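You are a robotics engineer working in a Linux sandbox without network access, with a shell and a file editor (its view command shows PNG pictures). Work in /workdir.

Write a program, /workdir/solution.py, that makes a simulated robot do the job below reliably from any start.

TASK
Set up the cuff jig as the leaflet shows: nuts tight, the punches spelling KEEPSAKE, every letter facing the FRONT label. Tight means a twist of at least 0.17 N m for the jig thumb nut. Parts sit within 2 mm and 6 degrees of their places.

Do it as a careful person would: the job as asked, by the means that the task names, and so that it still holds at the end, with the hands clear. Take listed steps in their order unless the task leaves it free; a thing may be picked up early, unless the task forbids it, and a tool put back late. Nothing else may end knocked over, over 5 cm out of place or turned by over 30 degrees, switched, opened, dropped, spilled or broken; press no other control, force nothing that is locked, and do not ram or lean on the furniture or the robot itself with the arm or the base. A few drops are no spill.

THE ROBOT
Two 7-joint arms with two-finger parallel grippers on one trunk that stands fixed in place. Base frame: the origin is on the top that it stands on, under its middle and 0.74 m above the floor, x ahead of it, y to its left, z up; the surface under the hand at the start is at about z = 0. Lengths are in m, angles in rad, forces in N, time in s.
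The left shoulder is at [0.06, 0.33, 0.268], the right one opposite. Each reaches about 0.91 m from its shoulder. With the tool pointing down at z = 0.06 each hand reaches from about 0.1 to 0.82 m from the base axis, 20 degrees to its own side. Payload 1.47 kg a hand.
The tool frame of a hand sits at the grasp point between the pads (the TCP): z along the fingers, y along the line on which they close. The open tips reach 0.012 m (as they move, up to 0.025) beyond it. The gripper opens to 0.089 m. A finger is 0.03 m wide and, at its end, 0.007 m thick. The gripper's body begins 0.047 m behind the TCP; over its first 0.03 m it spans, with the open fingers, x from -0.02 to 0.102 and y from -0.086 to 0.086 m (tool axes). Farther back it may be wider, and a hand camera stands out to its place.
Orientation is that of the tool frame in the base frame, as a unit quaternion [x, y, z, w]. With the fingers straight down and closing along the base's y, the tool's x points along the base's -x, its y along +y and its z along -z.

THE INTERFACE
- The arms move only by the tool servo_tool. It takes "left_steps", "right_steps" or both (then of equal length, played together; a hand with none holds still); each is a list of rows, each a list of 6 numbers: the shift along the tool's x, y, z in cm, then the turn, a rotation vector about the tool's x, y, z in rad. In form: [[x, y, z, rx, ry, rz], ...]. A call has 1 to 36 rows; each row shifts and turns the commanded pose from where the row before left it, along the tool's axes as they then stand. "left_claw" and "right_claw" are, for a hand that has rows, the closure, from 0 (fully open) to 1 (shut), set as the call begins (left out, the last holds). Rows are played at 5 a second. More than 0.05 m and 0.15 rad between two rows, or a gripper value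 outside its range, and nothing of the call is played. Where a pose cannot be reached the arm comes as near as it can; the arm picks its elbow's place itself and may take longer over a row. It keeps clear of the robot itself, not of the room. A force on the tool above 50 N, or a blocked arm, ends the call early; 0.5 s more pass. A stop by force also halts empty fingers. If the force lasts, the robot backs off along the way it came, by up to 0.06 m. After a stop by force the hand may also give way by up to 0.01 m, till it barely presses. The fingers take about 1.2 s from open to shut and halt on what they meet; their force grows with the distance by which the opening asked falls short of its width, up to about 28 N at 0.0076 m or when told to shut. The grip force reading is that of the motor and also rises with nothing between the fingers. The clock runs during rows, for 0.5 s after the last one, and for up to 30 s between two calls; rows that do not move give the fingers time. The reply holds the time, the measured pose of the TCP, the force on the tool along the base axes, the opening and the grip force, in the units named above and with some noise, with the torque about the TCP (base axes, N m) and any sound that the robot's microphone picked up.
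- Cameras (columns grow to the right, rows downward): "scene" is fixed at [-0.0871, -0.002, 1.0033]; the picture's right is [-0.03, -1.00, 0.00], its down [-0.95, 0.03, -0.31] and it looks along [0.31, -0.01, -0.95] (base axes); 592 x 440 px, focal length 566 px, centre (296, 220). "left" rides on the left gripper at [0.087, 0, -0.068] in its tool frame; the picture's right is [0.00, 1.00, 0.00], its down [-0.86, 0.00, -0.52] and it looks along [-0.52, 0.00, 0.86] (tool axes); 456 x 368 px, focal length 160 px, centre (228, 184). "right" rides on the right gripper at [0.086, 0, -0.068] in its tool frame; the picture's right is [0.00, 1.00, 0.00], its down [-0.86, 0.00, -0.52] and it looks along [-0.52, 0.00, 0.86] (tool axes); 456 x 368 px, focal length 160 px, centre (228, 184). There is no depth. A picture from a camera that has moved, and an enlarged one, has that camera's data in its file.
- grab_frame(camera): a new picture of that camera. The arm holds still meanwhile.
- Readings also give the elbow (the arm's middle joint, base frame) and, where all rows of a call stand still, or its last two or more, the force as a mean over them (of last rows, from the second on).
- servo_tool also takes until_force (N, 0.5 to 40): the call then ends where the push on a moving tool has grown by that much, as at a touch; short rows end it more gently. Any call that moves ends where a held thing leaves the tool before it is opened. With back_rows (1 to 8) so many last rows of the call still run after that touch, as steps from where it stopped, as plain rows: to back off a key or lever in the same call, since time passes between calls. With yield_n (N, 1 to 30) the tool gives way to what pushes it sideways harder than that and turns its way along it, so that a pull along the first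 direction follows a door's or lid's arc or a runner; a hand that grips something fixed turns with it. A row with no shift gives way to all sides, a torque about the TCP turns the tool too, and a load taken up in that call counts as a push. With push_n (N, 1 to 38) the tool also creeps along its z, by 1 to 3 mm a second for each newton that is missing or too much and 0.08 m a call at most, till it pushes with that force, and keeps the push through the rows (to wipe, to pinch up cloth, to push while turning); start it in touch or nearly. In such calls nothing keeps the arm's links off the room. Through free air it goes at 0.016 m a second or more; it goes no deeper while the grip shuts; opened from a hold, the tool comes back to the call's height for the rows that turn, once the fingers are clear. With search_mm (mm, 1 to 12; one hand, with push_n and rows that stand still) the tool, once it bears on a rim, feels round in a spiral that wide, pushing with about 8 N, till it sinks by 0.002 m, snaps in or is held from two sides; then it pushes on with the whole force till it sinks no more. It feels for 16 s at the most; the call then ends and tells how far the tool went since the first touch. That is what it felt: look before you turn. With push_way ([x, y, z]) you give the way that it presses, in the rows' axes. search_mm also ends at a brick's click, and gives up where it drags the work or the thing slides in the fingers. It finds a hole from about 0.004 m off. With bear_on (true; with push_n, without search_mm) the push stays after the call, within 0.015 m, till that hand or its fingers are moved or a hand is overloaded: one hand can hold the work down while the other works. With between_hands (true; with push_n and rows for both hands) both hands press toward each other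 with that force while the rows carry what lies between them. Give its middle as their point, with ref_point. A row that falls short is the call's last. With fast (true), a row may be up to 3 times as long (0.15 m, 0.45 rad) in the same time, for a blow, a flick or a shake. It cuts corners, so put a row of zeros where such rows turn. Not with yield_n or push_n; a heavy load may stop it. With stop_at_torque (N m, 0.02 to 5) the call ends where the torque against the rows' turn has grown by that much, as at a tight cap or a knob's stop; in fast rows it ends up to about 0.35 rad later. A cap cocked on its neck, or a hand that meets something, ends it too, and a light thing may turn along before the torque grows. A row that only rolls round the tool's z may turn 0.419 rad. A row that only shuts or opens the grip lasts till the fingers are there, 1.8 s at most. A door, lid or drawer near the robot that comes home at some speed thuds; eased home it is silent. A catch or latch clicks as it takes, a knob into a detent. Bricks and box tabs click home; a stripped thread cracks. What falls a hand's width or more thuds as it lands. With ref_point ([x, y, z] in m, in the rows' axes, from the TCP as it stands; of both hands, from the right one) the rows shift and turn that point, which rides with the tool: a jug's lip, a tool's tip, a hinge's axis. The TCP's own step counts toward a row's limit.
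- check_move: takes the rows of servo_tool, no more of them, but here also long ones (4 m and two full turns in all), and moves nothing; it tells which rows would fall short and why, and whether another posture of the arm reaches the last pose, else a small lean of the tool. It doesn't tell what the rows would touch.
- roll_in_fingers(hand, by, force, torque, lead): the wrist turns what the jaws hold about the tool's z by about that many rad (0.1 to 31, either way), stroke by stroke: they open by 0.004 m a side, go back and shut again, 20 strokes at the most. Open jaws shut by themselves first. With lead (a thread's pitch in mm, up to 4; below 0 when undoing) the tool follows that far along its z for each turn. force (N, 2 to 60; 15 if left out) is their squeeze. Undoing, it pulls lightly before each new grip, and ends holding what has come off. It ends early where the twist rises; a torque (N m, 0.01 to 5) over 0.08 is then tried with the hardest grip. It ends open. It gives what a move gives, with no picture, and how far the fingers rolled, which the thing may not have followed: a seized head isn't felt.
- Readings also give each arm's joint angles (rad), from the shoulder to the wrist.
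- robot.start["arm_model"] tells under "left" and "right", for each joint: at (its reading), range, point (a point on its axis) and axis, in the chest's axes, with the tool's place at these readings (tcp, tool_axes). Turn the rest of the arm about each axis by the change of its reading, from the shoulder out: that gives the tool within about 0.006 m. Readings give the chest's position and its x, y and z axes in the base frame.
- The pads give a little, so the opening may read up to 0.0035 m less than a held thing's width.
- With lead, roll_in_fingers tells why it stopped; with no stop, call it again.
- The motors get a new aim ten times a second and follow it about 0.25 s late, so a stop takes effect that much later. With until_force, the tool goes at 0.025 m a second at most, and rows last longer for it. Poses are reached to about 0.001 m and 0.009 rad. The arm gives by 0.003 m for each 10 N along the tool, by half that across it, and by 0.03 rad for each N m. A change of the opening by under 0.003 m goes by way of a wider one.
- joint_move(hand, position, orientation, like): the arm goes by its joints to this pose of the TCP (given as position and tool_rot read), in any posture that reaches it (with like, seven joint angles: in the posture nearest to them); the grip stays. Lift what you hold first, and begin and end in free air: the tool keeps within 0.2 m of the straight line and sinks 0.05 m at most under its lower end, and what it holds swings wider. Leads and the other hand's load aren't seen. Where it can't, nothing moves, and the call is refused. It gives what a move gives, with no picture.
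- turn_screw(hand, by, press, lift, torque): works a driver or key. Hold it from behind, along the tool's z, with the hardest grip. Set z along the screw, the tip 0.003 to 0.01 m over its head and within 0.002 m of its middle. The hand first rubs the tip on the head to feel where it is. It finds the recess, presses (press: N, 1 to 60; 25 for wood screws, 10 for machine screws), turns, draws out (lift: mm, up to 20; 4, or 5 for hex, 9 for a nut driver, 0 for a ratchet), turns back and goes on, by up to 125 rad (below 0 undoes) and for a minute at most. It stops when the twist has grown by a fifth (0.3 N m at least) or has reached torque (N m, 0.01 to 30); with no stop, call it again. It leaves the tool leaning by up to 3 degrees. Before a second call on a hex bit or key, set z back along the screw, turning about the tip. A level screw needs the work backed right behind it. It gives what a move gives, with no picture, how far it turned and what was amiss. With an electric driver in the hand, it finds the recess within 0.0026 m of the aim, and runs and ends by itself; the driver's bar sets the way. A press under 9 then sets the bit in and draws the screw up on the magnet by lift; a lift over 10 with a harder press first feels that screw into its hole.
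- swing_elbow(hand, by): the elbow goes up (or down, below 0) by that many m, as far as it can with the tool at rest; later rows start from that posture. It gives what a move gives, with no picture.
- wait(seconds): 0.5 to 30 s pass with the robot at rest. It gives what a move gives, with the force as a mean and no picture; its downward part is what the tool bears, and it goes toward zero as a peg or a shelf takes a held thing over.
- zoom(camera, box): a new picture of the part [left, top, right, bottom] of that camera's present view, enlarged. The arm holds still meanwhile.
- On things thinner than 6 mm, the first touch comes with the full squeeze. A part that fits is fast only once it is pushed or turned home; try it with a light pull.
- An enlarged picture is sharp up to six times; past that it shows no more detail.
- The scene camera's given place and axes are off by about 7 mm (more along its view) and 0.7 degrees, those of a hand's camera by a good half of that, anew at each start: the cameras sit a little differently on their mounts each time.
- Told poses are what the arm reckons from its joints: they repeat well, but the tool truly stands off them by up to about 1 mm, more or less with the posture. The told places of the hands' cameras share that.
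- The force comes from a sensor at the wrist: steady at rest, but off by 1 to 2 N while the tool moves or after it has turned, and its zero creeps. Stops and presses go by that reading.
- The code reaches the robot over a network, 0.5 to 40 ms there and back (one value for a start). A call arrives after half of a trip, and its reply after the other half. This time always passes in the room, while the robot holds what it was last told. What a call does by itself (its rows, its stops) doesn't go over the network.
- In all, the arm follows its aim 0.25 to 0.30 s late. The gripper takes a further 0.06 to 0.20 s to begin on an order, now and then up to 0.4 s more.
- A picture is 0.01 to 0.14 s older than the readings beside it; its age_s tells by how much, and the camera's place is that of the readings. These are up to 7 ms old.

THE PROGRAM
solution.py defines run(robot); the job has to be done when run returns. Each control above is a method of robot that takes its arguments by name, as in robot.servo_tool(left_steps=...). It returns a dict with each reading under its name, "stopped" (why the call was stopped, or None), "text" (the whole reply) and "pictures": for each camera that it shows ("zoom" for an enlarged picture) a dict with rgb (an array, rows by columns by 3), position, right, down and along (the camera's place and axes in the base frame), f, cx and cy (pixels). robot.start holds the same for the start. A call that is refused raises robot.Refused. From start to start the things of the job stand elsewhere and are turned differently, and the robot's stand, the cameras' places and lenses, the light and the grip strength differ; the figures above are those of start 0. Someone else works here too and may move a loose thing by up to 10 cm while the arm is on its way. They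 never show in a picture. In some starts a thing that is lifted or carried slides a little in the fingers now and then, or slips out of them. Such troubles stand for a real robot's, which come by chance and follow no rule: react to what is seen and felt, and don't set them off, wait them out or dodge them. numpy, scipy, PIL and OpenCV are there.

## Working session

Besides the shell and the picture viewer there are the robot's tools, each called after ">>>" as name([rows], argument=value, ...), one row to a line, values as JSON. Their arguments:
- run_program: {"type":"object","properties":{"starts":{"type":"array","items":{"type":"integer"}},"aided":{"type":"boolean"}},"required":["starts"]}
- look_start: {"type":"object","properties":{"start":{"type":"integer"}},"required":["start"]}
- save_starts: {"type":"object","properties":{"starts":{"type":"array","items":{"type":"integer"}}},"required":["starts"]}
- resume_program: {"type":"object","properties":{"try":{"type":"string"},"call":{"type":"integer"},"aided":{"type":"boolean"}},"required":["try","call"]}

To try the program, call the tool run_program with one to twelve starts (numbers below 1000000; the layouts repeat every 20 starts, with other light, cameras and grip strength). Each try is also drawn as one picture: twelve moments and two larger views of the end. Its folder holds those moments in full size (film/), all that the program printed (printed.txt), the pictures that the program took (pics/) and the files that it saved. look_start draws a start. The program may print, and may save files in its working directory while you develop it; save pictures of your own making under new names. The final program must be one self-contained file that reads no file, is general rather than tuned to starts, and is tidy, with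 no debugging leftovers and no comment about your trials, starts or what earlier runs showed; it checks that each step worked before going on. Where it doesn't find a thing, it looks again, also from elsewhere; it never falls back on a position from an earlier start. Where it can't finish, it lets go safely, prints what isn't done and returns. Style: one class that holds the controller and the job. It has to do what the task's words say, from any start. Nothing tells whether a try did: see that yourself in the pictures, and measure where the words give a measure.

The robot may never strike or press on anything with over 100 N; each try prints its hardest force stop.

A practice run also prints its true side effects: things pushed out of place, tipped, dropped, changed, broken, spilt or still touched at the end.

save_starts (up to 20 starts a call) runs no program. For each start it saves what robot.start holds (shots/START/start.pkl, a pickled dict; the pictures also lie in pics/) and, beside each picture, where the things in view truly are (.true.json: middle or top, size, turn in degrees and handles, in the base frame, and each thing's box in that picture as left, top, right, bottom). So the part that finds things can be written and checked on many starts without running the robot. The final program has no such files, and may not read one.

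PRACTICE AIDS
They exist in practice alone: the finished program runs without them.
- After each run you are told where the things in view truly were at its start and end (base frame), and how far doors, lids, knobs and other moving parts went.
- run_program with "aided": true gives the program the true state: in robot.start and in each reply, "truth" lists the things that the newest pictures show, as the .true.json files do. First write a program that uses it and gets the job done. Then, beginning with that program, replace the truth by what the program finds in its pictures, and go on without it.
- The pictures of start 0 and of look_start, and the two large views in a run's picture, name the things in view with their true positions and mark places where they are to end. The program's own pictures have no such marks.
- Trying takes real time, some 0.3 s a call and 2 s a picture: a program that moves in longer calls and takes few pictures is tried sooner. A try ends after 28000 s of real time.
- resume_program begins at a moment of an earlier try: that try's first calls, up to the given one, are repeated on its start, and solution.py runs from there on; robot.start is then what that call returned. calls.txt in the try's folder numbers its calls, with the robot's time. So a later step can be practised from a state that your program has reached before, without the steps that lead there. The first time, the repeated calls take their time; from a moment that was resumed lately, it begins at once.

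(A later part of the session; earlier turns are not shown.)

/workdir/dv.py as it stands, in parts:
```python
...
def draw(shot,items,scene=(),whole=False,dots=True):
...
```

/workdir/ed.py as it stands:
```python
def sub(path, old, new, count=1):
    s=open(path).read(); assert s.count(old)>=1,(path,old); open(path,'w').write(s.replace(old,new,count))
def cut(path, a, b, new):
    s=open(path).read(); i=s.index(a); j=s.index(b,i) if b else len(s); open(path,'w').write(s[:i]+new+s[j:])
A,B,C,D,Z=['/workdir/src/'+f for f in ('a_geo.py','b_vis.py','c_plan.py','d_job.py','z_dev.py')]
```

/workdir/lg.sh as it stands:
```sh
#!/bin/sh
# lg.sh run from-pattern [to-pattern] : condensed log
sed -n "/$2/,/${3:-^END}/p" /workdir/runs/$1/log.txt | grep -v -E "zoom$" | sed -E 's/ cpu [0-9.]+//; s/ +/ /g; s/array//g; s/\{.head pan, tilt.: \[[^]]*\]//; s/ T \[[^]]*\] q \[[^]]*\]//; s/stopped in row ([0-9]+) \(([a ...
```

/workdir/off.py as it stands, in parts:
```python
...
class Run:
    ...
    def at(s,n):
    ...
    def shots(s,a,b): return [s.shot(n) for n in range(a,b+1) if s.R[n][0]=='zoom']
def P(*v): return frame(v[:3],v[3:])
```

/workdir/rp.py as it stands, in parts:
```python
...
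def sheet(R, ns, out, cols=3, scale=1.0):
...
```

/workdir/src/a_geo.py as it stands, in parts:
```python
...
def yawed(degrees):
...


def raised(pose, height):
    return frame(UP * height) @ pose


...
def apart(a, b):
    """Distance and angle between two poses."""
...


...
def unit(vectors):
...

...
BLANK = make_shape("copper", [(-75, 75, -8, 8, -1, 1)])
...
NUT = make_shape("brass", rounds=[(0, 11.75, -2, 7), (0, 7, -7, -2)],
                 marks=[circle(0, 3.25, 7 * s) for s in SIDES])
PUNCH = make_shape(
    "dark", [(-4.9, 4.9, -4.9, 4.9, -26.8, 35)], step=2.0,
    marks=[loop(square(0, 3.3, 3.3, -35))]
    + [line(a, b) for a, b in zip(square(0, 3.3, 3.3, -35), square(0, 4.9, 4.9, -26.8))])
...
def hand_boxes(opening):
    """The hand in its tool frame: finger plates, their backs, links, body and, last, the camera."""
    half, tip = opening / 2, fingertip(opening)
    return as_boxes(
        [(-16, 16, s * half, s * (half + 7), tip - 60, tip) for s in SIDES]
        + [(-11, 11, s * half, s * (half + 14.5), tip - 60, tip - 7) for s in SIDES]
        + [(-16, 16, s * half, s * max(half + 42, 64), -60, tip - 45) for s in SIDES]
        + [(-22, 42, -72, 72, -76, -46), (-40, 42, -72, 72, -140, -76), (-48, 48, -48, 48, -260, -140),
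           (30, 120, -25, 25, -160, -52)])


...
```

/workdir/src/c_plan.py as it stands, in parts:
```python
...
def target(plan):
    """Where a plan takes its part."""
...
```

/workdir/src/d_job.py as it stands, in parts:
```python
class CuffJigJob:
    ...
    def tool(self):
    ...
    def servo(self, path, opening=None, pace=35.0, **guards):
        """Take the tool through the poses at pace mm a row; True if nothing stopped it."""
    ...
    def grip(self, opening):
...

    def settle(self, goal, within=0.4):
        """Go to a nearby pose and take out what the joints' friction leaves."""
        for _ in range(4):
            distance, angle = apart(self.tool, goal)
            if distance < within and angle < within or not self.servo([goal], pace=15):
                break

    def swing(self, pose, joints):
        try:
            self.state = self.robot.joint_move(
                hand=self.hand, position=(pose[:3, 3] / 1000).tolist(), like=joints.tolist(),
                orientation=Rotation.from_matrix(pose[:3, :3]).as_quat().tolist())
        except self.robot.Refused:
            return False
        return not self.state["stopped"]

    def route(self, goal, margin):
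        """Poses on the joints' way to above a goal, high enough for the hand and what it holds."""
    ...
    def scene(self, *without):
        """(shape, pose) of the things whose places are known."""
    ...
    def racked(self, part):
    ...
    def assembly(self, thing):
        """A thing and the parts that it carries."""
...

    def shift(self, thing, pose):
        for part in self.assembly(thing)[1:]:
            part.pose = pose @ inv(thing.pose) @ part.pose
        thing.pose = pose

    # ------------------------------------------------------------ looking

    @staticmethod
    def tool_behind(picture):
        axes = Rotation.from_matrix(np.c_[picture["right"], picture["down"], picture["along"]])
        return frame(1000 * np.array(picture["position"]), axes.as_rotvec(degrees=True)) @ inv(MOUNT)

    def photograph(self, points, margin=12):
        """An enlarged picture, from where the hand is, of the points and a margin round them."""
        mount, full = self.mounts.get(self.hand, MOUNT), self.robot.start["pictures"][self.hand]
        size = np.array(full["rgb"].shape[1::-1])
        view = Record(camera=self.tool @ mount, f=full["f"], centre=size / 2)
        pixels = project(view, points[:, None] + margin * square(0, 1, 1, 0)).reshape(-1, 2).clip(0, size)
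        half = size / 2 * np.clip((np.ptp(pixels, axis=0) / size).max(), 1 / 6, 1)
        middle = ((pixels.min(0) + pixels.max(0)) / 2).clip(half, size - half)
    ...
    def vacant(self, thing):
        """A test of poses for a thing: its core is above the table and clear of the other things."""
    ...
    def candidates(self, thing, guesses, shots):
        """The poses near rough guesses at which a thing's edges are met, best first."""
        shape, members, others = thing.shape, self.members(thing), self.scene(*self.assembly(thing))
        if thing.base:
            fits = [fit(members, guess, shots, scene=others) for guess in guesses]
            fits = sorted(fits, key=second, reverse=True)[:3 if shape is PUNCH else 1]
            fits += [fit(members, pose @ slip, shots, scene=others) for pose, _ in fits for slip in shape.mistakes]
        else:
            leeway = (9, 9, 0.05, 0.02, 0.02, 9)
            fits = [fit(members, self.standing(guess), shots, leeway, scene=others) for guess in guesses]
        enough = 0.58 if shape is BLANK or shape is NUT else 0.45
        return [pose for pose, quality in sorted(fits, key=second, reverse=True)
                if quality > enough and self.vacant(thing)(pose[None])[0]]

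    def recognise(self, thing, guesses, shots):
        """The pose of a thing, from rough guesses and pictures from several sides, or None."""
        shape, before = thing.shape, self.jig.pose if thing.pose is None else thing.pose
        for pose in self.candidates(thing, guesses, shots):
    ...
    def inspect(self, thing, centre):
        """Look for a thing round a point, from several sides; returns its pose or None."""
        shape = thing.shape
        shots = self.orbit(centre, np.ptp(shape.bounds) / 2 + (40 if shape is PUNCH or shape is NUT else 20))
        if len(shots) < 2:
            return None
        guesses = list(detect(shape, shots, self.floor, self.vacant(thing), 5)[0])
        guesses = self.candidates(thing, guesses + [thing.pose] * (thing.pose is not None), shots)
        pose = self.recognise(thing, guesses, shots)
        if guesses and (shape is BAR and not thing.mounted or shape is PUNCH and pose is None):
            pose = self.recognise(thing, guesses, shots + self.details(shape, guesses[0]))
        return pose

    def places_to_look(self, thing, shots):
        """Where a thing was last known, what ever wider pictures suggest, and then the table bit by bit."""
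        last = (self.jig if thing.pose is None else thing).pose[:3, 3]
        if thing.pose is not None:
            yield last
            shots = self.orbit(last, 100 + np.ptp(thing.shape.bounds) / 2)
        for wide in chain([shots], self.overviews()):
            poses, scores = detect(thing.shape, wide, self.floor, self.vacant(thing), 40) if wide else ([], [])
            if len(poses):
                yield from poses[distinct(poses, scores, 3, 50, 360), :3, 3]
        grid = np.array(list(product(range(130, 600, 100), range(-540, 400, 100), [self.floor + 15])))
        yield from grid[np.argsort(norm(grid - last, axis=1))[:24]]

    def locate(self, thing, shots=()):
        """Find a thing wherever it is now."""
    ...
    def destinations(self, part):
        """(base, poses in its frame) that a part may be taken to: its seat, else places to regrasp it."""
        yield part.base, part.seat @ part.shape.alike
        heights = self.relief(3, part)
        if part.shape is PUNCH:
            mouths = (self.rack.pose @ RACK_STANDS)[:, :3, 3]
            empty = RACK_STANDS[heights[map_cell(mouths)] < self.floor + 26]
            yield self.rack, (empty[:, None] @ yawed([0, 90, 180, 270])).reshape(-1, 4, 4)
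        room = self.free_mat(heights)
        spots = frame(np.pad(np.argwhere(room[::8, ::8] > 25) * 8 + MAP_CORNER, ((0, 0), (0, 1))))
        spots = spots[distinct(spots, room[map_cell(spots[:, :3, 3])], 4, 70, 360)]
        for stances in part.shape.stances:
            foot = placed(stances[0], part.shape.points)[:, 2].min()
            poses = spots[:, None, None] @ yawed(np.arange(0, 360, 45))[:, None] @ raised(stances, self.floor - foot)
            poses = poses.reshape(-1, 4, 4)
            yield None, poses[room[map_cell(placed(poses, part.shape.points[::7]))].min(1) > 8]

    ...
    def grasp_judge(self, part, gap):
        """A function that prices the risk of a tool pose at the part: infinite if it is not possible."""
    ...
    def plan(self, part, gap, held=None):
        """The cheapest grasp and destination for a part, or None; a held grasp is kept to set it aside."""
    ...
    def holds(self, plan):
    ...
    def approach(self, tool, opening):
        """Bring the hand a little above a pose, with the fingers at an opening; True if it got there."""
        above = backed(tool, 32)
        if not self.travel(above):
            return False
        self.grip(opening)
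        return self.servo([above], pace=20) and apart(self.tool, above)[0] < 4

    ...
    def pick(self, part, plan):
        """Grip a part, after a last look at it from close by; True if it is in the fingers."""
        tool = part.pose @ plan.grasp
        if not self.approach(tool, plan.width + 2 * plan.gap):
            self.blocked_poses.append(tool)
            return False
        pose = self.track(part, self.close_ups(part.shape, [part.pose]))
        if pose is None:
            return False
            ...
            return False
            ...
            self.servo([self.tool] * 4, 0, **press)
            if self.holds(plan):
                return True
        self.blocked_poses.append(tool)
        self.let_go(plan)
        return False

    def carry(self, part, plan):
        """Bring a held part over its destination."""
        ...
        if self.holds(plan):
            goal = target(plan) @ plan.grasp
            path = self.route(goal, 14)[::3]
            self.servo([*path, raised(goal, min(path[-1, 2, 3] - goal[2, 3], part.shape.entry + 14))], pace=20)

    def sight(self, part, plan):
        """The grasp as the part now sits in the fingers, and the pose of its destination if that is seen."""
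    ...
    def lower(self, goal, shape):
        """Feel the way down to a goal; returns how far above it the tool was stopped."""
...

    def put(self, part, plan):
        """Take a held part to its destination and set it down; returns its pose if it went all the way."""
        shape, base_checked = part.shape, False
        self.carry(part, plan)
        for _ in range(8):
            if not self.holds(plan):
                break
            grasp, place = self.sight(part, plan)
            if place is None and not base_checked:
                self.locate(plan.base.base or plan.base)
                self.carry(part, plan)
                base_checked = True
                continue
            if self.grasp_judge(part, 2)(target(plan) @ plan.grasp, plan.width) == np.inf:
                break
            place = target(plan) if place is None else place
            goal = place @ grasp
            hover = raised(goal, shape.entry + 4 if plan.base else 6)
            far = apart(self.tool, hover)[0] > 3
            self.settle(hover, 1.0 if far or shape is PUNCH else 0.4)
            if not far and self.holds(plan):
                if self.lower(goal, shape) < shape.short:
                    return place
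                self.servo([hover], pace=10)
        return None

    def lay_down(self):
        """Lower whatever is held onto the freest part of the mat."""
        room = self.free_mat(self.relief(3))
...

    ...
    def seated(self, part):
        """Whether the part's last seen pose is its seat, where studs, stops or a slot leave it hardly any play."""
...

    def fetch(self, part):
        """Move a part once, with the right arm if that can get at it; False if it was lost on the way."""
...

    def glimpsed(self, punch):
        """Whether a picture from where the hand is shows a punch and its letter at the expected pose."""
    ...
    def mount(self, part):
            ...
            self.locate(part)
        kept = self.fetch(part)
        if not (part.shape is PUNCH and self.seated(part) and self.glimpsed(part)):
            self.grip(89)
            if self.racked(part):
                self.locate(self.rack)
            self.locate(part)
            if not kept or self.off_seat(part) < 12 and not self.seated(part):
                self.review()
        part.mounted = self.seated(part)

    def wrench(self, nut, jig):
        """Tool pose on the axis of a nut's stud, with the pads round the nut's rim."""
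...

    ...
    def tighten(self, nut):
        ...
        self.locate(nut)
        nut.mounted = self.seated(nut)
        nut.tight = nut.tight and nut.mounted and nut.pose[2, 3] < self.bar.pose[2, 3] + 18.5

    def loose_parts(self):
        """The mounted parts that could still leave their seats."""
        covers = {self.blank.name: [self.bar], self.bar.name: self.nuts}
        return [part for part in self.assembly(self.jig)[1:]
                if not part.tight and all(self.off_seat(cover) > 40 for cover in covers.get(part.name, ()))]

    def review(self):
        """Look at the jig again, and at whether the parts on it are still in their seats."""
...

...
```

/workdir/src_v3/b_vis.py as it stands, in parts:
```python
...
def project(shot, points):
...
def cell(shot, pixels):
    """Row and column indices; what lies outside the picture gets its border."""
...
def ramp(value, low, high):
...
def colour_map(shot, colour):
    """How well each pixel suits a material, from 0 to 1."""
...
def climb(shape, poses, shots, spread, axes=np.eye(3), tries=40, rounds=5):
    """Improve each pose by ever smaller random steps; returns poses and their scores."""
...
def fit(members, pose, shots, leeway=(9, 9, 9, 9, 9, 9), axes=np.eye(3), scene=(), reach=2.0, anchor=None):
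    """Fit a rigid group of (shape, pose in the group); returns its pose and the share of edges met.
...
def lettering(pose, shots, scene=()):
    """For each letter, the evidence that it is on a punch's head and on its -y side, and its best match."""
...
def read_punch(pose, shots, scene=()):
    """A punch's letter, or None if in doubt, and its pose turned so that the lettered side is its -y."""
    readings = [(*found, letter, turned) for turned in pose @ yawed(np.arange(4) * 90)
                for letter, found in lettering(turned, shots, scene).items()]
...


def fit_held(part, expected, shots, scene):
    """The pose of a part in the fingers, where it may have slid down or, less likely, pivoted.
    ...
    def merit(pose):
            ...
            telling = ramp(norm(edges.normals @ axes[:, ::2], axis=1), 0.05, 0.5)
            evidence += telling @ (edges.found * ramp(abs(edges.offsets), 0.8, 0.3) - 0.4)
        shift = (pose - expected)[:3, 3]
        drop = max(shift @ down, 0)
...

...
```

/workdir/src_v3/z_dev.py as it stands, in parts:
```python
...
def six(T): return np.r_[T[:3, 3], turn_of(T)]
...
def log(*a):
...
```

View /workdir/v/a.png

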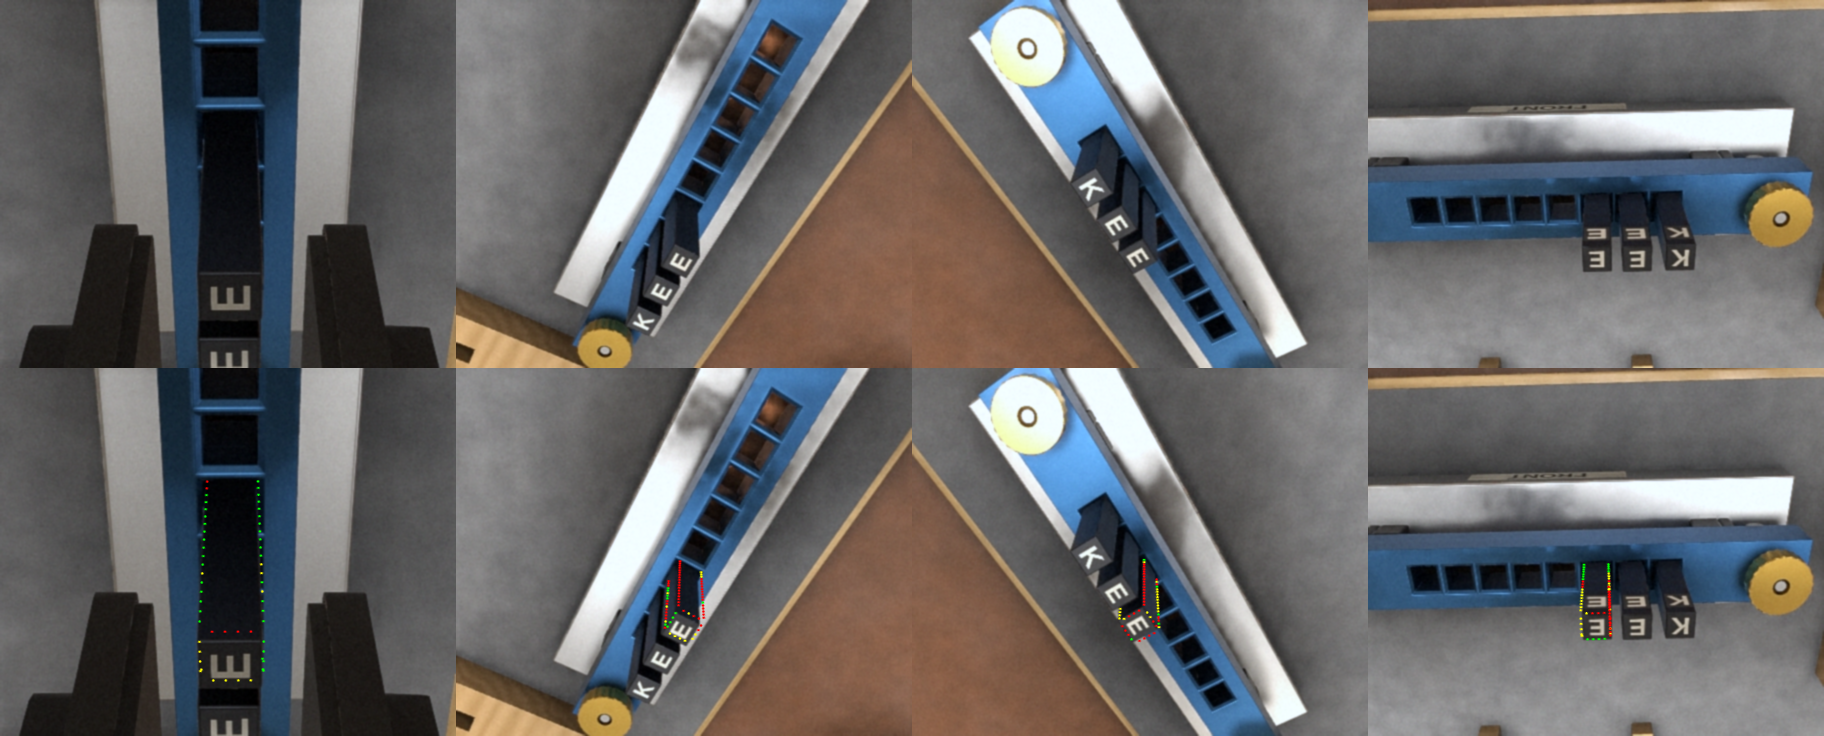

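```bash
cd /workdir && python3 - <<'E'
from ed import *
sub(D,'''        enough = 0.58 if shape is BLANK or shape is NUT else 0.45
        return [pose for pose, quality in sorted(fits, key=second, reverse=True)
                if quality > enough and self.vacant(thing)(pose[None])[0]]
''','''        enough = 0.58 if shape is BLANK or shape is NUT else 0.45
        fits = [(pose, quality) for pose, quality in fits if quality > enough and self.vacant(thing)(pose[None])[0]]
        if thing.letter:
            fits = [(pose, quality + 0.3 * max(lettering(turned, shots, others)[thing.letter][0]
                                               for turned in pose @ QUARTER_TURNS)) for pose, quality in fits]
        return [pose for pose, _ in sorted(fits, key=second, reverse=True)]
''')
sub(D,'''            fits = sorted(fits, key=second, reverse=True)[:3 if shape is PUNCH else 1]
            fits += [fit(members, pose @ slip, shots, scene=others) for pose, _ in fits for slip in shape.mistakes]
''','''            fits += [fit(members, pose @ mistake, shots, scene=others) for mistake in shape.mistakes
                     for pose, _ in sorted(fits, key=second)[-3 if shape is PUNCH else -1:]]
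''')
sub(A,'''def raised(pose, height):''','''QUARTER_TURNS = yawed([0, 90, 180, 270])


def raised(pose, height):''')
sub(B,"pose @ yawed(np.arange(4) * 90)","pose @ QUARTER_TURNS")
sub(C,"@ yawed([0, 90, 180, 270])","@ QUARTER_TURNS")
sub(D,"@ yawed([0, 90, 180, 270])","@ QUARTER_TURNS")
sub(D,'''        guesses = self.candidates(thing, guesses + [thing.pose] * (thing.pose is not None), shots)
''','''        if thing.pose is not None:
            nearby, scores = climb(shape, np.array([thing.pose] * 12), shots, np.array([6, 6, 0.5, 0, 0, 3]))
            guesses += [thing.pose, nearby[scores.argmax()]]
        guesses = self.candidates(thing, guesses, shots)
''')
cut(D,'''    def settle(self''','''    def swing(self''','''    def ease(self, goal):
        """Go to a pose among things; at a touch back off a little and return False."""
        arrived = self.servo([goal], pace=5, until_force=6)
        if not arrived:
            self.servo([raised(self.tool, 3)])
        return arrived

    def settle(self, goal, within=0.4):
        """Go to a nearby pose and take out what the joints' friction leaves."""
        for _ in range(4):
            if max(apart(self.tool, goal)) < within or not self.ease(goal):
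                break

''')
sub(D,"return self.servo([above], pace=20) and apart","return self.ease(above) and apart")
sub(D,'''        if self.holds(plan):
            goal = target(plan) @ plan.grasp
            path = self.route(goal, 14)[::3]
            self.servo([*path, raised(goal, min(path[-1, 2, 3] - goal[2, 3], part.shape.entry + 14))], pace=20)
''','''        goal = target(plan) @ plan.grasp
        over = raised(goal, part.shape.entry + 14)
        if self.holds(plan) and self.servo(self.route(goal, 14)[::3], pace=20) and self.tool[2, 3] > over[2, 3]:
            self.ease(over)
''')
E
./lg.sh 022_start46 '>> mount punch 5 (S) call 503' '>> mount punch 5 (S) call 563' | grep -v settle | cut -c1-170 | head -50
```

```text
>> mount punch 5 (S) call 503
 plan punch 5 (S) -> ('grasp', ([ -0. , -0. , 39.8, -127.3, 127.3, 0. ]), 'rack', ([ 51., 30., 39., -0., -0., -90.])) 
 . 504 joint r t 1175.9 [259.9 148. 149.4 1.4 -0.5 -0.1] w 88.8 F [0.9, 1.9, -0.4] 
 . 505 servo r t 1177.7 [260.3 147.5 149.4 1.4 -0.5 -0.1] w 18.8 F [0.7, 1.6, -0.2] 
 . 506 servo r t 1178.6 [260.2 147.3 119.3 1.3 -0.3 0.2] w 18.8 F [0.6, 1.9, 0.2] 
 track punch 5 (S) -> [260.4 147.3 47. -0. 0. -88.9] [0.98] ERR [ 0.4 0.3 -0. ] tilt 0/0.1
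 . 508 servo r t 1179.4 [260.2 146.9 110.7 1.3 0.2 -0.2] w 18.8 F [1.1, 2.1, -0.3] 
 . 509 servo r t 1181.1 [260.2 147.3 86.1 1.3 0.2 0.2] w 18.8 F [0.0, -0.4, 0.0] 
 . 510 servo r t 1183.1 [260.4 148.1 86. 1.1 -0.1 0.2] w 10.1 F [-0.1, -0.7, 0.3] 
 pick punch 5 (S) -> True 
 . 511 servo r t 1184.2 [260.8 147.7 114.2 1.1 -0.1 0.2] w 10.1 F [0.0, -0.5, -0.5] 
 . 512 servo r t 1189.2 [259.8 45.3 125. -90.2 0.1 0.1] w 10.1 F [-1.0, -1.8, -0.3] 
 carry punch 5 (S) -> None 
 track rack -> [230. 96.4 8. -0. 0. -90.1] [1.0] 
 sight punch 5 (S) -> [2] slid [ 0.1 -0.1 -0.1 0. 0.4 -0. ] ERR [-0.2 0.4 -0.1] tilt 0/0.4
 . 514 servo r t 1190.8 [260.1 45.6 115.3 -90.1 -0.4 0.1] w 10.1 F [-1.2, -2.1, -0.4] 
 track rack -> [229.7 96.8 8. -0. 0. -90.2] [0.96] 
 sight punch 5 (S) -> [2] slid [ 0.1 -0.1 -0.1 0. 0.4 -0. ] ERR [ 0.1 -0.6 0.2] tilt 0/0.1
 . 516 servo r t 1194.8 [260. 45.3 86.1 -90.1 -0.4 0.1] w 10.1 F [0.0, 0.3, 0.4] TOUCH 12
 lower [259.6 45.9 86.1 127.3 126.8 -0.4] -> -0.002588821248878048 
 put punch 5 (S) -> [259.5 45.7 47. 0. -0. 179.8] 
 . 517 servo r t 1195.9 [260. 45.3 86. -90.1 -0.4 0.1] w 19.3 F [0.0, 0.1, 0.0] 
 . 518 servo r t 1197.1 [259.8 45.4 121.9 -90.2 -0.3 0.2] w 19.3 F [-0.2, -0.1, -0.3] 
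 seated punch 5 (S) -> False [-172.3 59.4 -24.8 0.1 -0.1 -90.1]
 . 519 servo r t 1198.8 [260. 45.5 120.7 -90.2 -0.3 -0.2] w 88.8 F [-0.2, 0.0, -0.2] 
>> locate rack call 519
 . 520 servo r t 1199.6 [260. 45.2 125.1 -90.2 -0.3 -0.2] w 88.8 F [0.2, 0.2, -0.2] 
 . 521 joint r t 1203.2 [230.1 96.5 143. 128.6 -0. 0.3] w 88.8 F [-0.3, -0.4, -0.3] 
 . 523 joint r t 1206.3 [ 230.4 96.2 142.6 -111.8 -0.3 -0. ] w 88.8 F [-0.2, -0.3, 0.1] 
 . 525 joint r t 1209.5 [230.2 96.4 143.1 8.1 -0.1 0.1] w 88.8 F [1.2, 1.7, -0.2] 
 recognise rack -> [230.2 96.6 8. -0. 0. -90.1] [0.85, 0.85, 0.85, 0.53, 0.53] 
>> locate punch 5 (S) call 526
 . 527 joint r t 1218.1 [259.2 46.1 182.2 122. 0.1 0.2] w 88.8 F [-0.3, -0.4, 0.0] 
 . 529 joint r t 1221.2 [ 259.5 45.7 181.7 -117.7 -0.2 0. ] w 88.8 F [-0.4, -0.2, -0.1] 
 . 531 joint r t 1224.3 [259.1 45.8 182.1 2.2 0.1 -0.1] w 88.8 F [1.0, 1.7, -0.4] 
 recognise punch 5 (S) -> [ 260. 45.9 47.1 0.3 0.9 -177.3] ['S', 0.78, 0.78, 0.78, 0.68, 0.68, 0.68, 0.68, 0.68, 0.69] ERR [-0. 0.9 0.1] tilt 0/0.6
 seated punch 5 (S) -> False [-172.4 59.8 -24.7 -0.2 0.5 -87.2]
>> mount punch 5 (S) call 532
 plan punch 5 (S) -> ('grasp', ([ -0. , 0. , 39.8, 0. , 180. , 0. ]), 'rack', ([51., 30., 39., 0., 0., 0.])) 
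 . 533 joint r t 1236.3 [ 260.2 44.6 123.9 -177.4 0.4 -0.5] w 88.8 F [-0.3, -0.8, -0.4] 
 . 534 servo r t 1238.0 [ 260.2 45.5 123.9 -177.4 0.4 -0.6] w 19.3 F [-0.5, -0.7, 0.0] 
 . 535 servo r t 1238.8 [ 259. 44.8 119.8 -177.4 0.4 -0.5] w 19.3 F [-0.3, -0.7, -0.2] 
 track punch 5 (S) -> [ 259.9 45.4 47.1 0.6 0.4 -177.9] [0.98] ERR [-0.1 0.4 0.1] tilt 0/0.5
 . 537 servo r t 1239.5 [ 259.6 45.1 109.8 -177.8 0.2 -0.6] w 19.3 F [-0.6, -0.8, -0.2] 
 . 538 servo r t 1241.3 [ 260.1 44.8 86.9 -177.8 0.3 -0.1] w 19.3 F [-0.1, 0.2, 0.1] 
 . 539 servo r t 1243.2 [ 260. 44.9 86.9 -177.8 0.3 -0.1] w 10.1 F [0.3, 0.4, 0.1] 
 pick punch 5 (S) -> True 
 . 540 servo r t 1244.4 [ 259.7 44.8 115.8 -177.8 0.3 -0.1] w 10.1 F [-0.1, 0.1, -0.4] 
 . 541 servo r t 1248.6 [260.6 46.2 118.8 -90.2 0.2 -0.1] w 10.1 F [0.6, 0.9, -0.9] 
 carry punch 5 (S) -> None 
```

```bash
cd /workdir && cat > t6.py <<'E'
from off import *
r=Run('runs/022_start46'); job=r.at(503)
for p in job.punches[:4]: print(six(inv(p.base.pose@p.seat)@p.pose))
p=job.plan(job.punches[4],4.5); print(six(p.grasp),p.base.name)
E
python3 t6.py; ./lg.sh 022_start46 '>> mount punch 4 (P) call 470' '>> mount punch 5 (S) call 503' | grep -v -E 'settle| \. ' | cut -c1-210; grep calibrate runs/022_*/log.txt | cut -c1-220
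```

```text
[-0.2  -0.01 -0.01  0.   -0.   -0.07]
[-0.17  0.41  0.99  0.24 -0.35  1.37]
[ 0.24 -0.91 -0.01 -0.   -0.    0.62]
[ 1.89 -0.79  0.42  0.15  0.61  2.22]
[  -0.     -0.     39.82 -127.28  127.28    0.  ] rack
>> mount punch 4 (P) call 470
 plan punch 4 (P) -> ('grasp', ([ 10. , 0. , 39.8, 0. , 180. , 0. ]), 'guide bar', ([-7., 0., 20., 0., 0., 0.])) 
 track punch 4 (P) -> [199.9 79.9 47. 0.4 0.4 -90.5] [0.97] ERR [-0.1 0.9 0. ] tilt 0/0.5
 pick punch 4 (P) -> True 
 carry punch 4 (P) -> None 
 track guide bar -> [ 198.8 -119.4 51.3 0.1 0.1 -89.7] [0.68] ERR [-0.2 2.6 -0.7] tilt 0/0.2
 sight punch 4 (P) -> [2] slid [-0.3 -0. -0.2 0. -0.1 0. ] ERR [ 0.6 0.5 -0.1] tilt 0/0.1
 track guide bar -> [ 198.8 -119.4 51.3 0.1 0.1 -89.7] [0.64] ERR [-0.2 2.6 -0.7] tilt 0/0.2
 sight punch 4 (P) -> [2] slid [-0.1 0. -0.1 0. 0.1 0. ] ERR [0.2 0.9 0. ] tilt 0/0.4
 lower [ 198.8 -122.4 110.6 -126.9 -127.6 -0. ] -> 20.021047748039678 
 track guide bar -> [ 198.9 -119.4 51.3 0.1 0.1 -89.7] [0.48] ERR [-0.1 2.6 -0.7] tilt 0/0.2
 sight punch 4 (P) -> [2] slid [-0.1 0. -0.1 0. 0. 0. ] ERR [ 0.2 0.8 -0.3] tilt 1/0.4
 lower [ 198.9 -122.5 110.6 -126.8 -127.6 -0.1] -> 18.469317965816202 
 track guide bar -> [ 198.7 -119.4 51.3 0.1 0.1 -89.7] [0.48] ERR [-0.3 2.6 -0.7] tilt 0/0.2
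 sight punch 4 (P) -> [2] slid [ 0. 0. -0. 0. -0. 0.] ERR [-0.7 0.3 -0.5] tilt 2/0.2
 lower [ 198.8 -122.7 110.6 -126.8 -127.5 -0.2] -> 0.6719647008099088 
 put punch 4 (P) -> [ 198.7 -112.5 71.4 0.1 0.1 -89.7] 
 seated punch 4 (P) -> True [ 0. -1.1 -0. -0. -0. 0.4]
 track punch 4 (P) -> [ 198.7 -111.8 71.3 -1.1 -1.3 -89.3] [0.85] ERR [-0.3 3.2 -0.7] tilt 0/1.5
 glimpsed punch 4 (P) -> False 
>> locate punch 4 (P) call 497
 recognise punch 4 (P) -> [ 199. -114.4 71.8 0.7 0.5 -87.9] ['P', 0.83, 0.83, 0.69, 0.83, 0.69, 0.66, 0.69, 0.69, 0.68] ERR [-0. 0.6 -0.2] tilt 0/0.8
 seated punch 4 (P) -> True [ 1.9 -0.8 0.4 0.2 0.6 2.2]
 seated punch 4 (P) -> True [ 1.9 -0.8 0.4 0.2 0.6 2.2]
>> mount punch 5 (S) call 503
runs/022_start23/log.txt:   calibrate -> None [0.33, 0.18, 0.56, 0.45, 0.38, 0.33, 0.35, 0.55, 0.55, 0.29, 0.56, 0.35, 0.21, 0.31] [ 1.9 -2.1  1.1] ERR [-0.3 -0.1 -0.4] tilt 0/0.0 cpu 3.4
runs/022_start23/log.txt:   calibrate -> None [0.25, 0.69, 0.23, 0.33, 0.21, 0.28, 0.3, 0.32, 0.34, 0.46, 0.29, 0.68, 0.76, 0.77] [ 5.5  2.6 -3.4] ERR [ 0.  -0.2 -0.4] tilt 0/0.0 cpu 6.4
runs/022_start40/log.txt:   calibrate -> None [0.4, 0.19, 0.59, 0.39, 0.39, 0.35, 0.38, 0.59, 0.29, 0.2, 0.16, 0.23, 0.27, 0.4] [ 5.7  1.9 -4. ] ERR [-0.3 -0.2 -1.1] tilt 0/0.0 cpu 3.3
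runs/022_start40/log.txt:   calibrate -> None [0.73, 0.73, 0.74, 0.73, 0.37, 0.61, 0.73, 0.74, 0.2, 0.18, 0.56, 0.74, 0.76, 0.24] [ 2.  -1.7 -4.8] ERR [-0.3  0.4 -0.9] tilt 0/0.0 cpu 5.6
runs/022_start41/log.txt:   calibrate -> None [0.27, 0.63, 0.13, 0.28, 0.19, 0.2, 0.28, 0.63, 0.63, 0.67, 0.48, 0.4, 0.67, 0.35] [-3.1 -4.1  3.6] ERR [-0.1 -0.6 -1.1] tilt 0/0.0 cpu 3.3
runs/022_start41/log.txt:   calibrate -> None [0.26, 0.72, 0.29, 0.25, 0.26, 0.2, 0.49, 0.72, 0.72, 0.72, 0.45, 0.49, 0.74, 0.51] [ 2.  -4.1  0.5] ERR [ 0.7  0.5 -1.1] tilt 0/0.0 cpu 5.5
runs/022_start43/log.txt:   calibrate -> None [0.37, 0.36, 0.25, 0.34, 0.19, 0.57, 0.31, 0.57, 0.25, 0.58, 0.58, 0.2, 0.58, 0.22] [ 1.9 -3.1 -1.8] ERR [-0.1  0.2 -1.1] tilt 0/0.0 cpu 3.2
runs/022_start43/log.txt:   calibrate -> None [0.74, 0.25, 0.73, 0.73, 0.73, 0.5, 0.74, 0.19, 0.74, 0.31, 0.53, 0.22, 0.55, 0.21] [-6.5 -0.4  5.7] ERR [ 0.7  0.8 -1.2] tilt 0/0.0 cpu 6.7
runs/022_start44/log.txt:   calibrate -> None [0.52, 0.52, 0.36, 0.64, 0.3, 0.45, 0.36, 0.64, 0.67, 0.44, 0.39, 0.67, 0.34, 0.62] [-2.6  1.7  4. ] ERR [-0.3 -0.3 -0.4] tilt 0/0.0 cpu 3.5
runs/022_start44/log.txt:   calibrate -> None [0.73, 0.24, 0.51, 0.73, 0.73, 0.73, 0.73, 0.73, 0.49, 0.5, 0.73, 0.44, 0.7, 0.21] [ 2.   2.5 -5.2] ERR [-0.8 -1.3  0.2] tilt 0/0.0 cpu 6.4
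runs/022_start46/log.txt:   calibrate -> None [0.58, 0.58, 0.45, 0.59, 0.23, 0.35, 0.58, 0.58, 0.37, 0.67, 0.67, 0.4, 0.67, 0.3] [-1.2  1.7  0.8] ERR [-0.2  0.5 -0.5] tilt 0/0.0 cpu 3.4
runs/022_start46/log.txt:   calibrate -> None [0.21, 0.26, 0.18, 0.21, 0.8, 0.42, 0.57, 0.8, 0.44, 0.64, 0.81, 0.43, 0.43, 0.41] [-5.7  1.7  0.1] ERR [ 0.3  0.2 -0.4] tilt 0/0.0 cpu 5.3
runs/022_start47/log.txt:   calibrate -> None [0.19, 0.36, 0.17, 0.18, 0.21, 0.25, 0.22, 0.62, 0.62, 0.3, 0.29, 0.57, 0.19, 0.16] [-5.9  2.5  0. ] ERR [-0.2  0.  -1.1] tilt 0/0.0 cpu 3.5
runs/022_start47/log.txt:   calibrate -> None [0.72, 0.72, 0.72, 0.72, 0.18, 0.72, 0.72, 0.22, 0.21, 0.19, 0.23, 0.19, 0.8, 0.25] [-0.2 -1.   2.9] ERR [-0.4 -0.3 -0.6] tilt 0/0.0 cpu 5.6
runs/022_start49/log.txt:   calibrate -> None [0.39, 0.19, 0.61, 0.43, 0.41, 0.36, 0.38, 0.61, 0.33, 0.19, 0.21, 0.3, 0.6, 0.22] [ 1.8  2.  -1.5] ERR [-0.2  0.9 -0.6] tilt 0/0.0 cpu 3.5
runs/022_start49/log.txt:   calibrate -> None [0.74, 0.74, 0.52, 0.74, 0.24, 0.74, 0.74, 0.3, 0.26, 0.27, 0.23, 0.74, 0.74, 0.58] [-0.6  2.7  2. ] ERR [ 0.3  0.6 -0.6] tilt 0/0.0 cpu 5.4
runs/022_start50/log.txt:   calibrate -> None [0.19, 0.17, 0.23, 0.2, 0.46, 0.16, 0.18, 0.67, 0.67, 0.65, 0.62, 0.47, 0.65, 0.35] [-1.5  3.   2.9] ERR [ 0.4 -0.1 -0.6] tilt 0/0.0 cpu 3.3
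runs/022_start50/log.txt:   calibrate -> None [0.32, 0.5, 0.43, 0.59, 0.24, 0.72, 0.23, 0.23, 0.22, 0.26, 0.77, 0.22, 0.26, 0.18] [1.3 4.8 0. ] ERR [ 0.7 -0.7 -0.2] tilt 0/0.0 cpu 5.7
runs/022_start52/log.txt:   calibrate -> None [0.36, 0.36, 0.57, 0.41, 0.22, 0.34, 0.36, 0.57, 0.21, 0.21, 0.36, 0.23, 0.35, 0.2] [ 2.4  1.3 -1.6] ERR [0.5 0.5 0.1] tilt 0/0.0 cpu 3.3
```

```bash
cd /workdir && python3 - <<'E'
from ed import *
cut(D,'''    def put(self''','''    def lay_down''','''    def put(self, part, plan):
        """Take a held part to its destination and set it down; returns its pose if it went all the way."""
        shape, may_check, jammed = part.shape, bool(plan.base), False
        self.carry(part, plan)
        for _ in range(9):
            if not self.holds(plan):
                break
            grasp, place = self.sight(part, plan)
            if may_check and (place is None or jammed):
                self.locate(plan.base.base or plan.base)
                self.carry(part, plan)
                may_check = False
                continue
            if self.grasp_judge(part, 2)(target(plan) @ plan.grasp, plan.width) == np.inf:
                break
            place = target(plan) if place is None else place
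            goal = place @ grasp
            hover = raised(goal, shape.entry + 4 if plan.base else 6)
            far = apart(self.tool, hover)[0] > 3
            self.settle(hover, 1.0 if far or shape is PUNCH else 0.4)
            if not far and self.holds(plan):
                jammed = self.lower(goal, shape) >= shape.short
                if not jammed:
                    return place
                self.servo([hover], pace=10)
        return None

''')
cut(D,'''        kept = self.fetch(part)''','''    def wrench''','''        kept = self.fetch(part)
        if not (part.shape is PUNCH and self.seated(part) and self.glimpsed(part)):
            self.grip(89)
            self.locate(self.rack if self.racked(part) else self.jig)
            self.locate(part)
            if not kept:
                self.review()
        self.check_seat(part)

''')
sub(D,'''    def fetch(self, part):''','''    def check_seat(self, part):
        """Note whether a part is mounted; a punch's slot then tells its pose better than pictures do."""
        part.mounted = self.seated(part)
        if part.mounted and part.shape is PUNCH:
            part.pose = part.base.pose @ part.seat

    def fetch(self, part):''')
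sub(D,"        nut.mounted = self.seated(nut)\n","        self.check_seat(nut)\n")
sub(D,"            part.mounted = self.seated(part)\n\n    # ---","            self.check_seat(part)\n\n    # ---")
sub(D,'''    @staticmethod
    def off_seat(part):
        return apart(part.pose, part.base.pose @ part.seat)[0]

''','')
cut(D,'''        covers = {self.blank.name''','''    def review(self)''','''        covers = {self.blank.name: [self.bar], self.bar.name: self.nuts}
        return [part for part in self.assembly(self.jig)[1:] if not part.tight
                and all(apart(cover.pose, self.jig.pose @ cover.seat)[0] > 40 for cover in covers.get(part.name, ()))]

''')
E
cat > t6.py <<'E'
from off import *
r=Run('runs/022_start47'); job=r.at(74); job.blank.pose=None
ims=[]
S=r.shots(85,86)
g=re.findall(r"plan blank -> \('grasp', array\(\[([^]]*)",open(r.path+'/log.txt').read())[0]
exp=S[0].tool@inv(P(*np.array(g.split(','),float))); exp=raised(exp,1.5*0)
got=fit_held(job.blank,exp,S,job.scene())
print(six(exp),six(got),[t['centre'] for t in S[0].truth if 'blank' in t['name']])
for s in S:
  for T in (exp,got):
    im=draw(s,[(BLANK,T)]); im[s.clear==0,2]+=60
    im=im[30:170,160:300] if s is S[0] else im[228:368,160:300]
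    ims.append(cv2.resize(im,None,fx=3,fy=3))
sheet('v/a.png',ims,4)
E
python3 t6.py; grep 'sight blank' runs/022*/log.txt | grep -v start52 | sed -E 's/\[[^]]*\] slid/slid/; s/ +/ /g; s/runs.022_//; s/.log.txt: sight blank -> .2.//' | cut -c1-140
```

```text
[ 199.42 -120.15   51.97    0.27    0.18  -89.91] [ 199.39 -117.7    52.28    0.25    0.15  -89.86] [[0.2, -0.121, 0.054]]
start23 slid [-0.6 0. 2.4 0. 0.1 -0. ] ERR [-0.1 -0.3 -0.3] tilt 0/0.3 cpu 1.4
start23 slid [ 1.1 -0. 1.5 0. 0.1 0. ] ERR [0.4 0.5 0. ] tilt 0/0.2 cpu 1.3
start23 slid [ 0.1 -0. 2. 0. 0.1 0. ] ERR [ 0.4 -0.1 0.1] tilt 0/0.2 cpu 1.4
start40 slid [ 0.3 -0. 1.7 0. -0.1 -0. ] ERR [ 0. -1.3 -1.7] tilt 0/0.2 cpu 1.2
start40 slid [ 0.2 -0. 1.6 -0. -0.1 -0. ] ERR [ 0.2 -0.8 -1.7] tilt 0/0.4 cpu 1.3
start41 slid [-0. -0. -0.1 0. -0.2 -0. ] ERR [-0.4 -0.4 -0.8] tilt 0/0.4 cpu 1.1
start41 slid [-0.1 -0. -0.1 0. -0.1 -0. ] ERR [ 0.2 -0.3 -0.6] tilt 1/0.3 cpu 1.2
start41 slid [ 0.1 0. -0.2 0. -0.1 0. ] ERR [ 0. -0.2 -1.1] tilt 0/0.3 cpu 1.2
start43 slid [-0.6 -0. -0.2 -0. 0. -0. ] ERR [ 0.2 -0. -1.3] tilt 0/0.3 cpu 1.6
start43 slid [ 0.6 -0. 0.1 0. 0.1 -0. ] ERR [-0.4 -1.5 -0.9] tilt 0/0.3 cpu 1.3
start43 slid [-0.5 -0. -0.3 0. 0.1 -0. ] ERR [-0.5 -0.1 -0.6] tilt 0/0.2 cpu 1.5
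start43 slid [-0.6 -0. -0.2 0. 0.1 -0. ] ERR [-0. -0.3 -0.7] tilt 0/0.2 cpu 1.2
start43 slid [-0.6 -0. -0.2 0. 0.1 -0. ] ERR [ 0.1 0. -0.1] tilt 0/0.1 cpu 1.0
start43 slid [-0.6 -0. -0.2 0. 0. -0. ] ERR [-0.8 -0.1 -0.8] tilt 0/0.2 cpu 1.2
start43 slid [-0.6 -0. -0.2 0. 0. -0. ] ERR [-0.6 -0.5 -0.6] tilt 0/0.3 cpu 1.1
start44 slid [ 0.2 0. -0.1 -0. -0.1 -0.1] ERR [ 0.1 0.7 -0.2] tilt 0/0.2 cpu 1.1
start44 slid [ 0.1 0. -0.2 -0. -0.3 -0.1] ERR [-0.3 0.8 -0.3] tilt 0/0.2 cpu 1.2
start46 slid [-0.9 -0. 1.9 0. -1.1 0.1] ERR [ 0.1 -0.6 -1.8] tilt 0/0.9 cpu 1.1
start46 slid [ 1.2 0. 0. -0. -0.4 0.1] ERR [0.3 1.5 0.2] tilt 1/0.5 cpu 1.3
start47 slid [ 1.3 -0. 0.1 0. 0. -0.1] ERR [-0.2 2.9 -0.3] tilt 1/0.2 cpu 1.3
start47 slid [-0.4 -0. -0. -0. 0.3 -0. ] ERR [-0.1 0.2 -0.8] tilt 1/0.4 cpu 1.3
start47 slid [ 0.1 0. -0.1 -0. 0.2 0. ] ERR [ 0.2 0.6 -1.2] tilt 0/0.3 cpu 1.2
start49 slid [ 0.1 0. -0.1 -0. 0.1 0. ] ERR [ 0.1 0.2 -0.2] tilt 0/0.3 cpu 1.0
start49 slid [-0. 0. -0.1 -0. 0.1 -0. ] ERR [-0.1 -0.1 -0.6] tilt 0/0.1 cpu 1.1
start50 slid [-0.1 0. -0.2 -0. -0.1 -0.1] ERR [-0.2 0.7 -0.1] tilt 0/0.3 cpu 1.1
start50 slid [-0.1 0. -0.2 -0. -0.1 -0. ] ERR [-0.1 0.2 -0.2] tilt 0/0.2 cpu 1.1
```

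View /workdir/v/a.png

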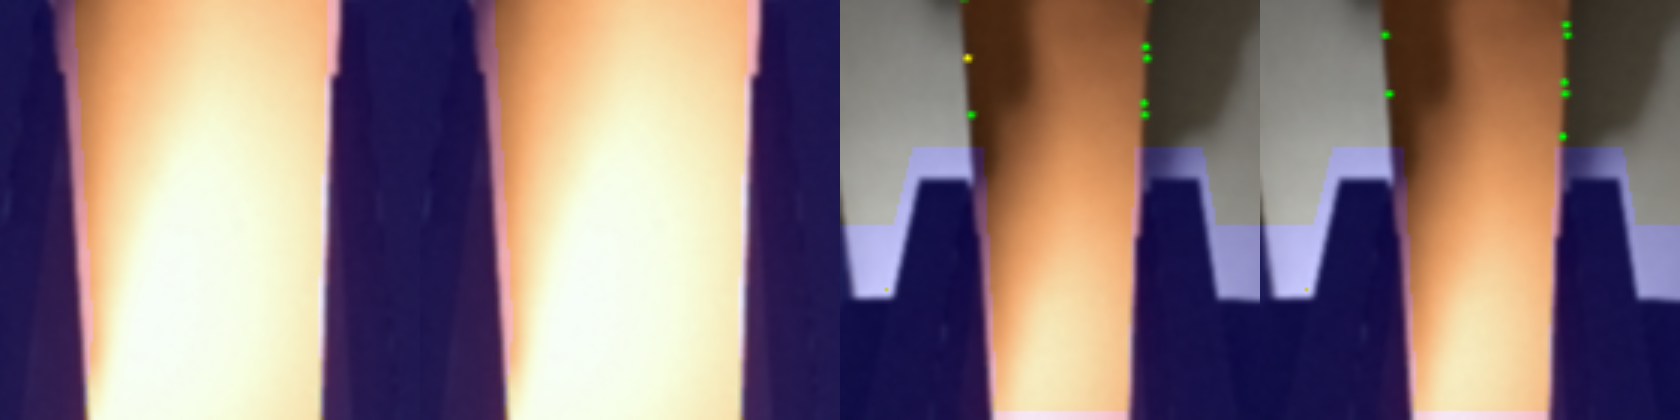

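```bash
cd /workdir && sed -i 's/^    im=im\[30.*//; s/cv2.resize(im,None,fx=3,fy=3)/im/' t6.py && python3 t6.py
```

```text
[ 199.42 -120.15   51.97    0.27    0.18  -89.91] [ 199.39 -117.7    52.28    0.25    0.15  -89.86] [[0.2, -0.121, 0.054]]
```

View /workdir/v/a.png

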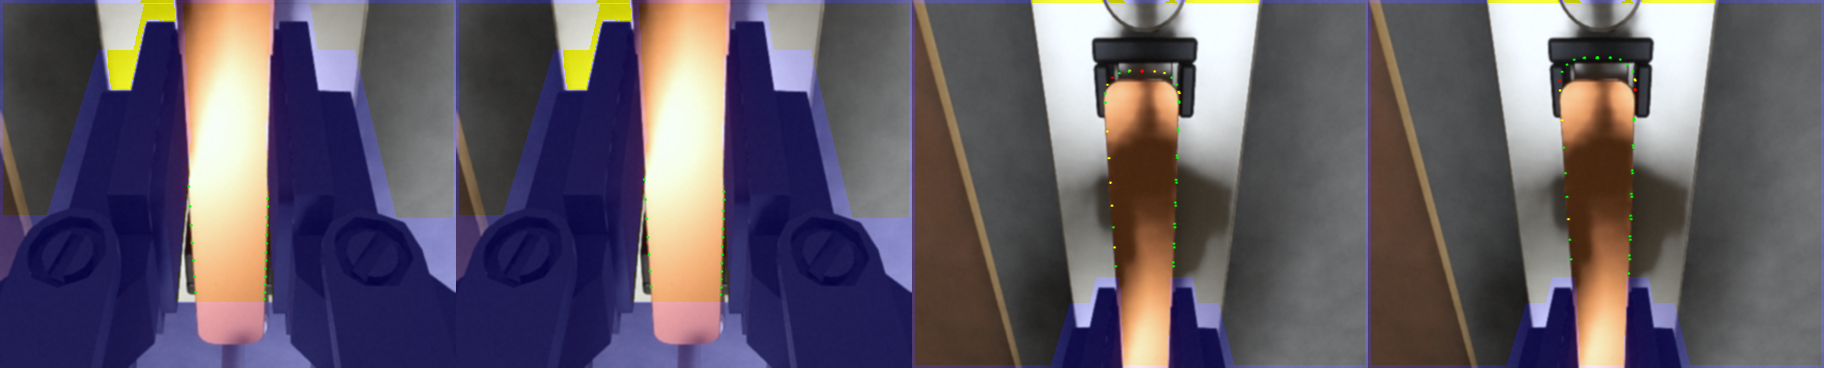

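```bash
cd /workdir && python3 - <<'E'
from ed import *
sub(A,"(-22, 42, -72, 72, -76, -46)","(-22, 22, -72, 72, -76, -46)")
E
python3 t2.py blank '022_*' '019_*'; python3 - <<'E'
from ed import *
sub(B,'''            evidence += telling @ (edges.found * ramp(abs(edges.offsets), 0.8, 0.3) - 0.4)
''','''            met = edges.found * ramp(abs(edges.offsets), 0.8, 0.3)
            if part.shape is BLANK:
                inside = edges.points + 1.5 * unit(pose[:3, 3] - edges.points)
                met *= colour_map(shot, "copper")[cell(shot, project(shot, inside))] > 0.3
            evidence += telling @ (met - 0.4)
''')
E
python3 t2.py blank '022_*' '019_*'
```

```text
86 rms [0.54 1.   0.69] mean [-0.22  0.49  0.04] time 0.9965776925863221
019_start30 blank 197 7.1 [-0.2  1.7] [ 0.3 -2.6] -1.9
86 rms [0.56 1.   0.71] mean [-0.22  0.48  0.03] time 1.0919505995373393
019_start30 blank 197 7.1 [-0.2  1.7] [ 0.3 -2.6] -1.9
```

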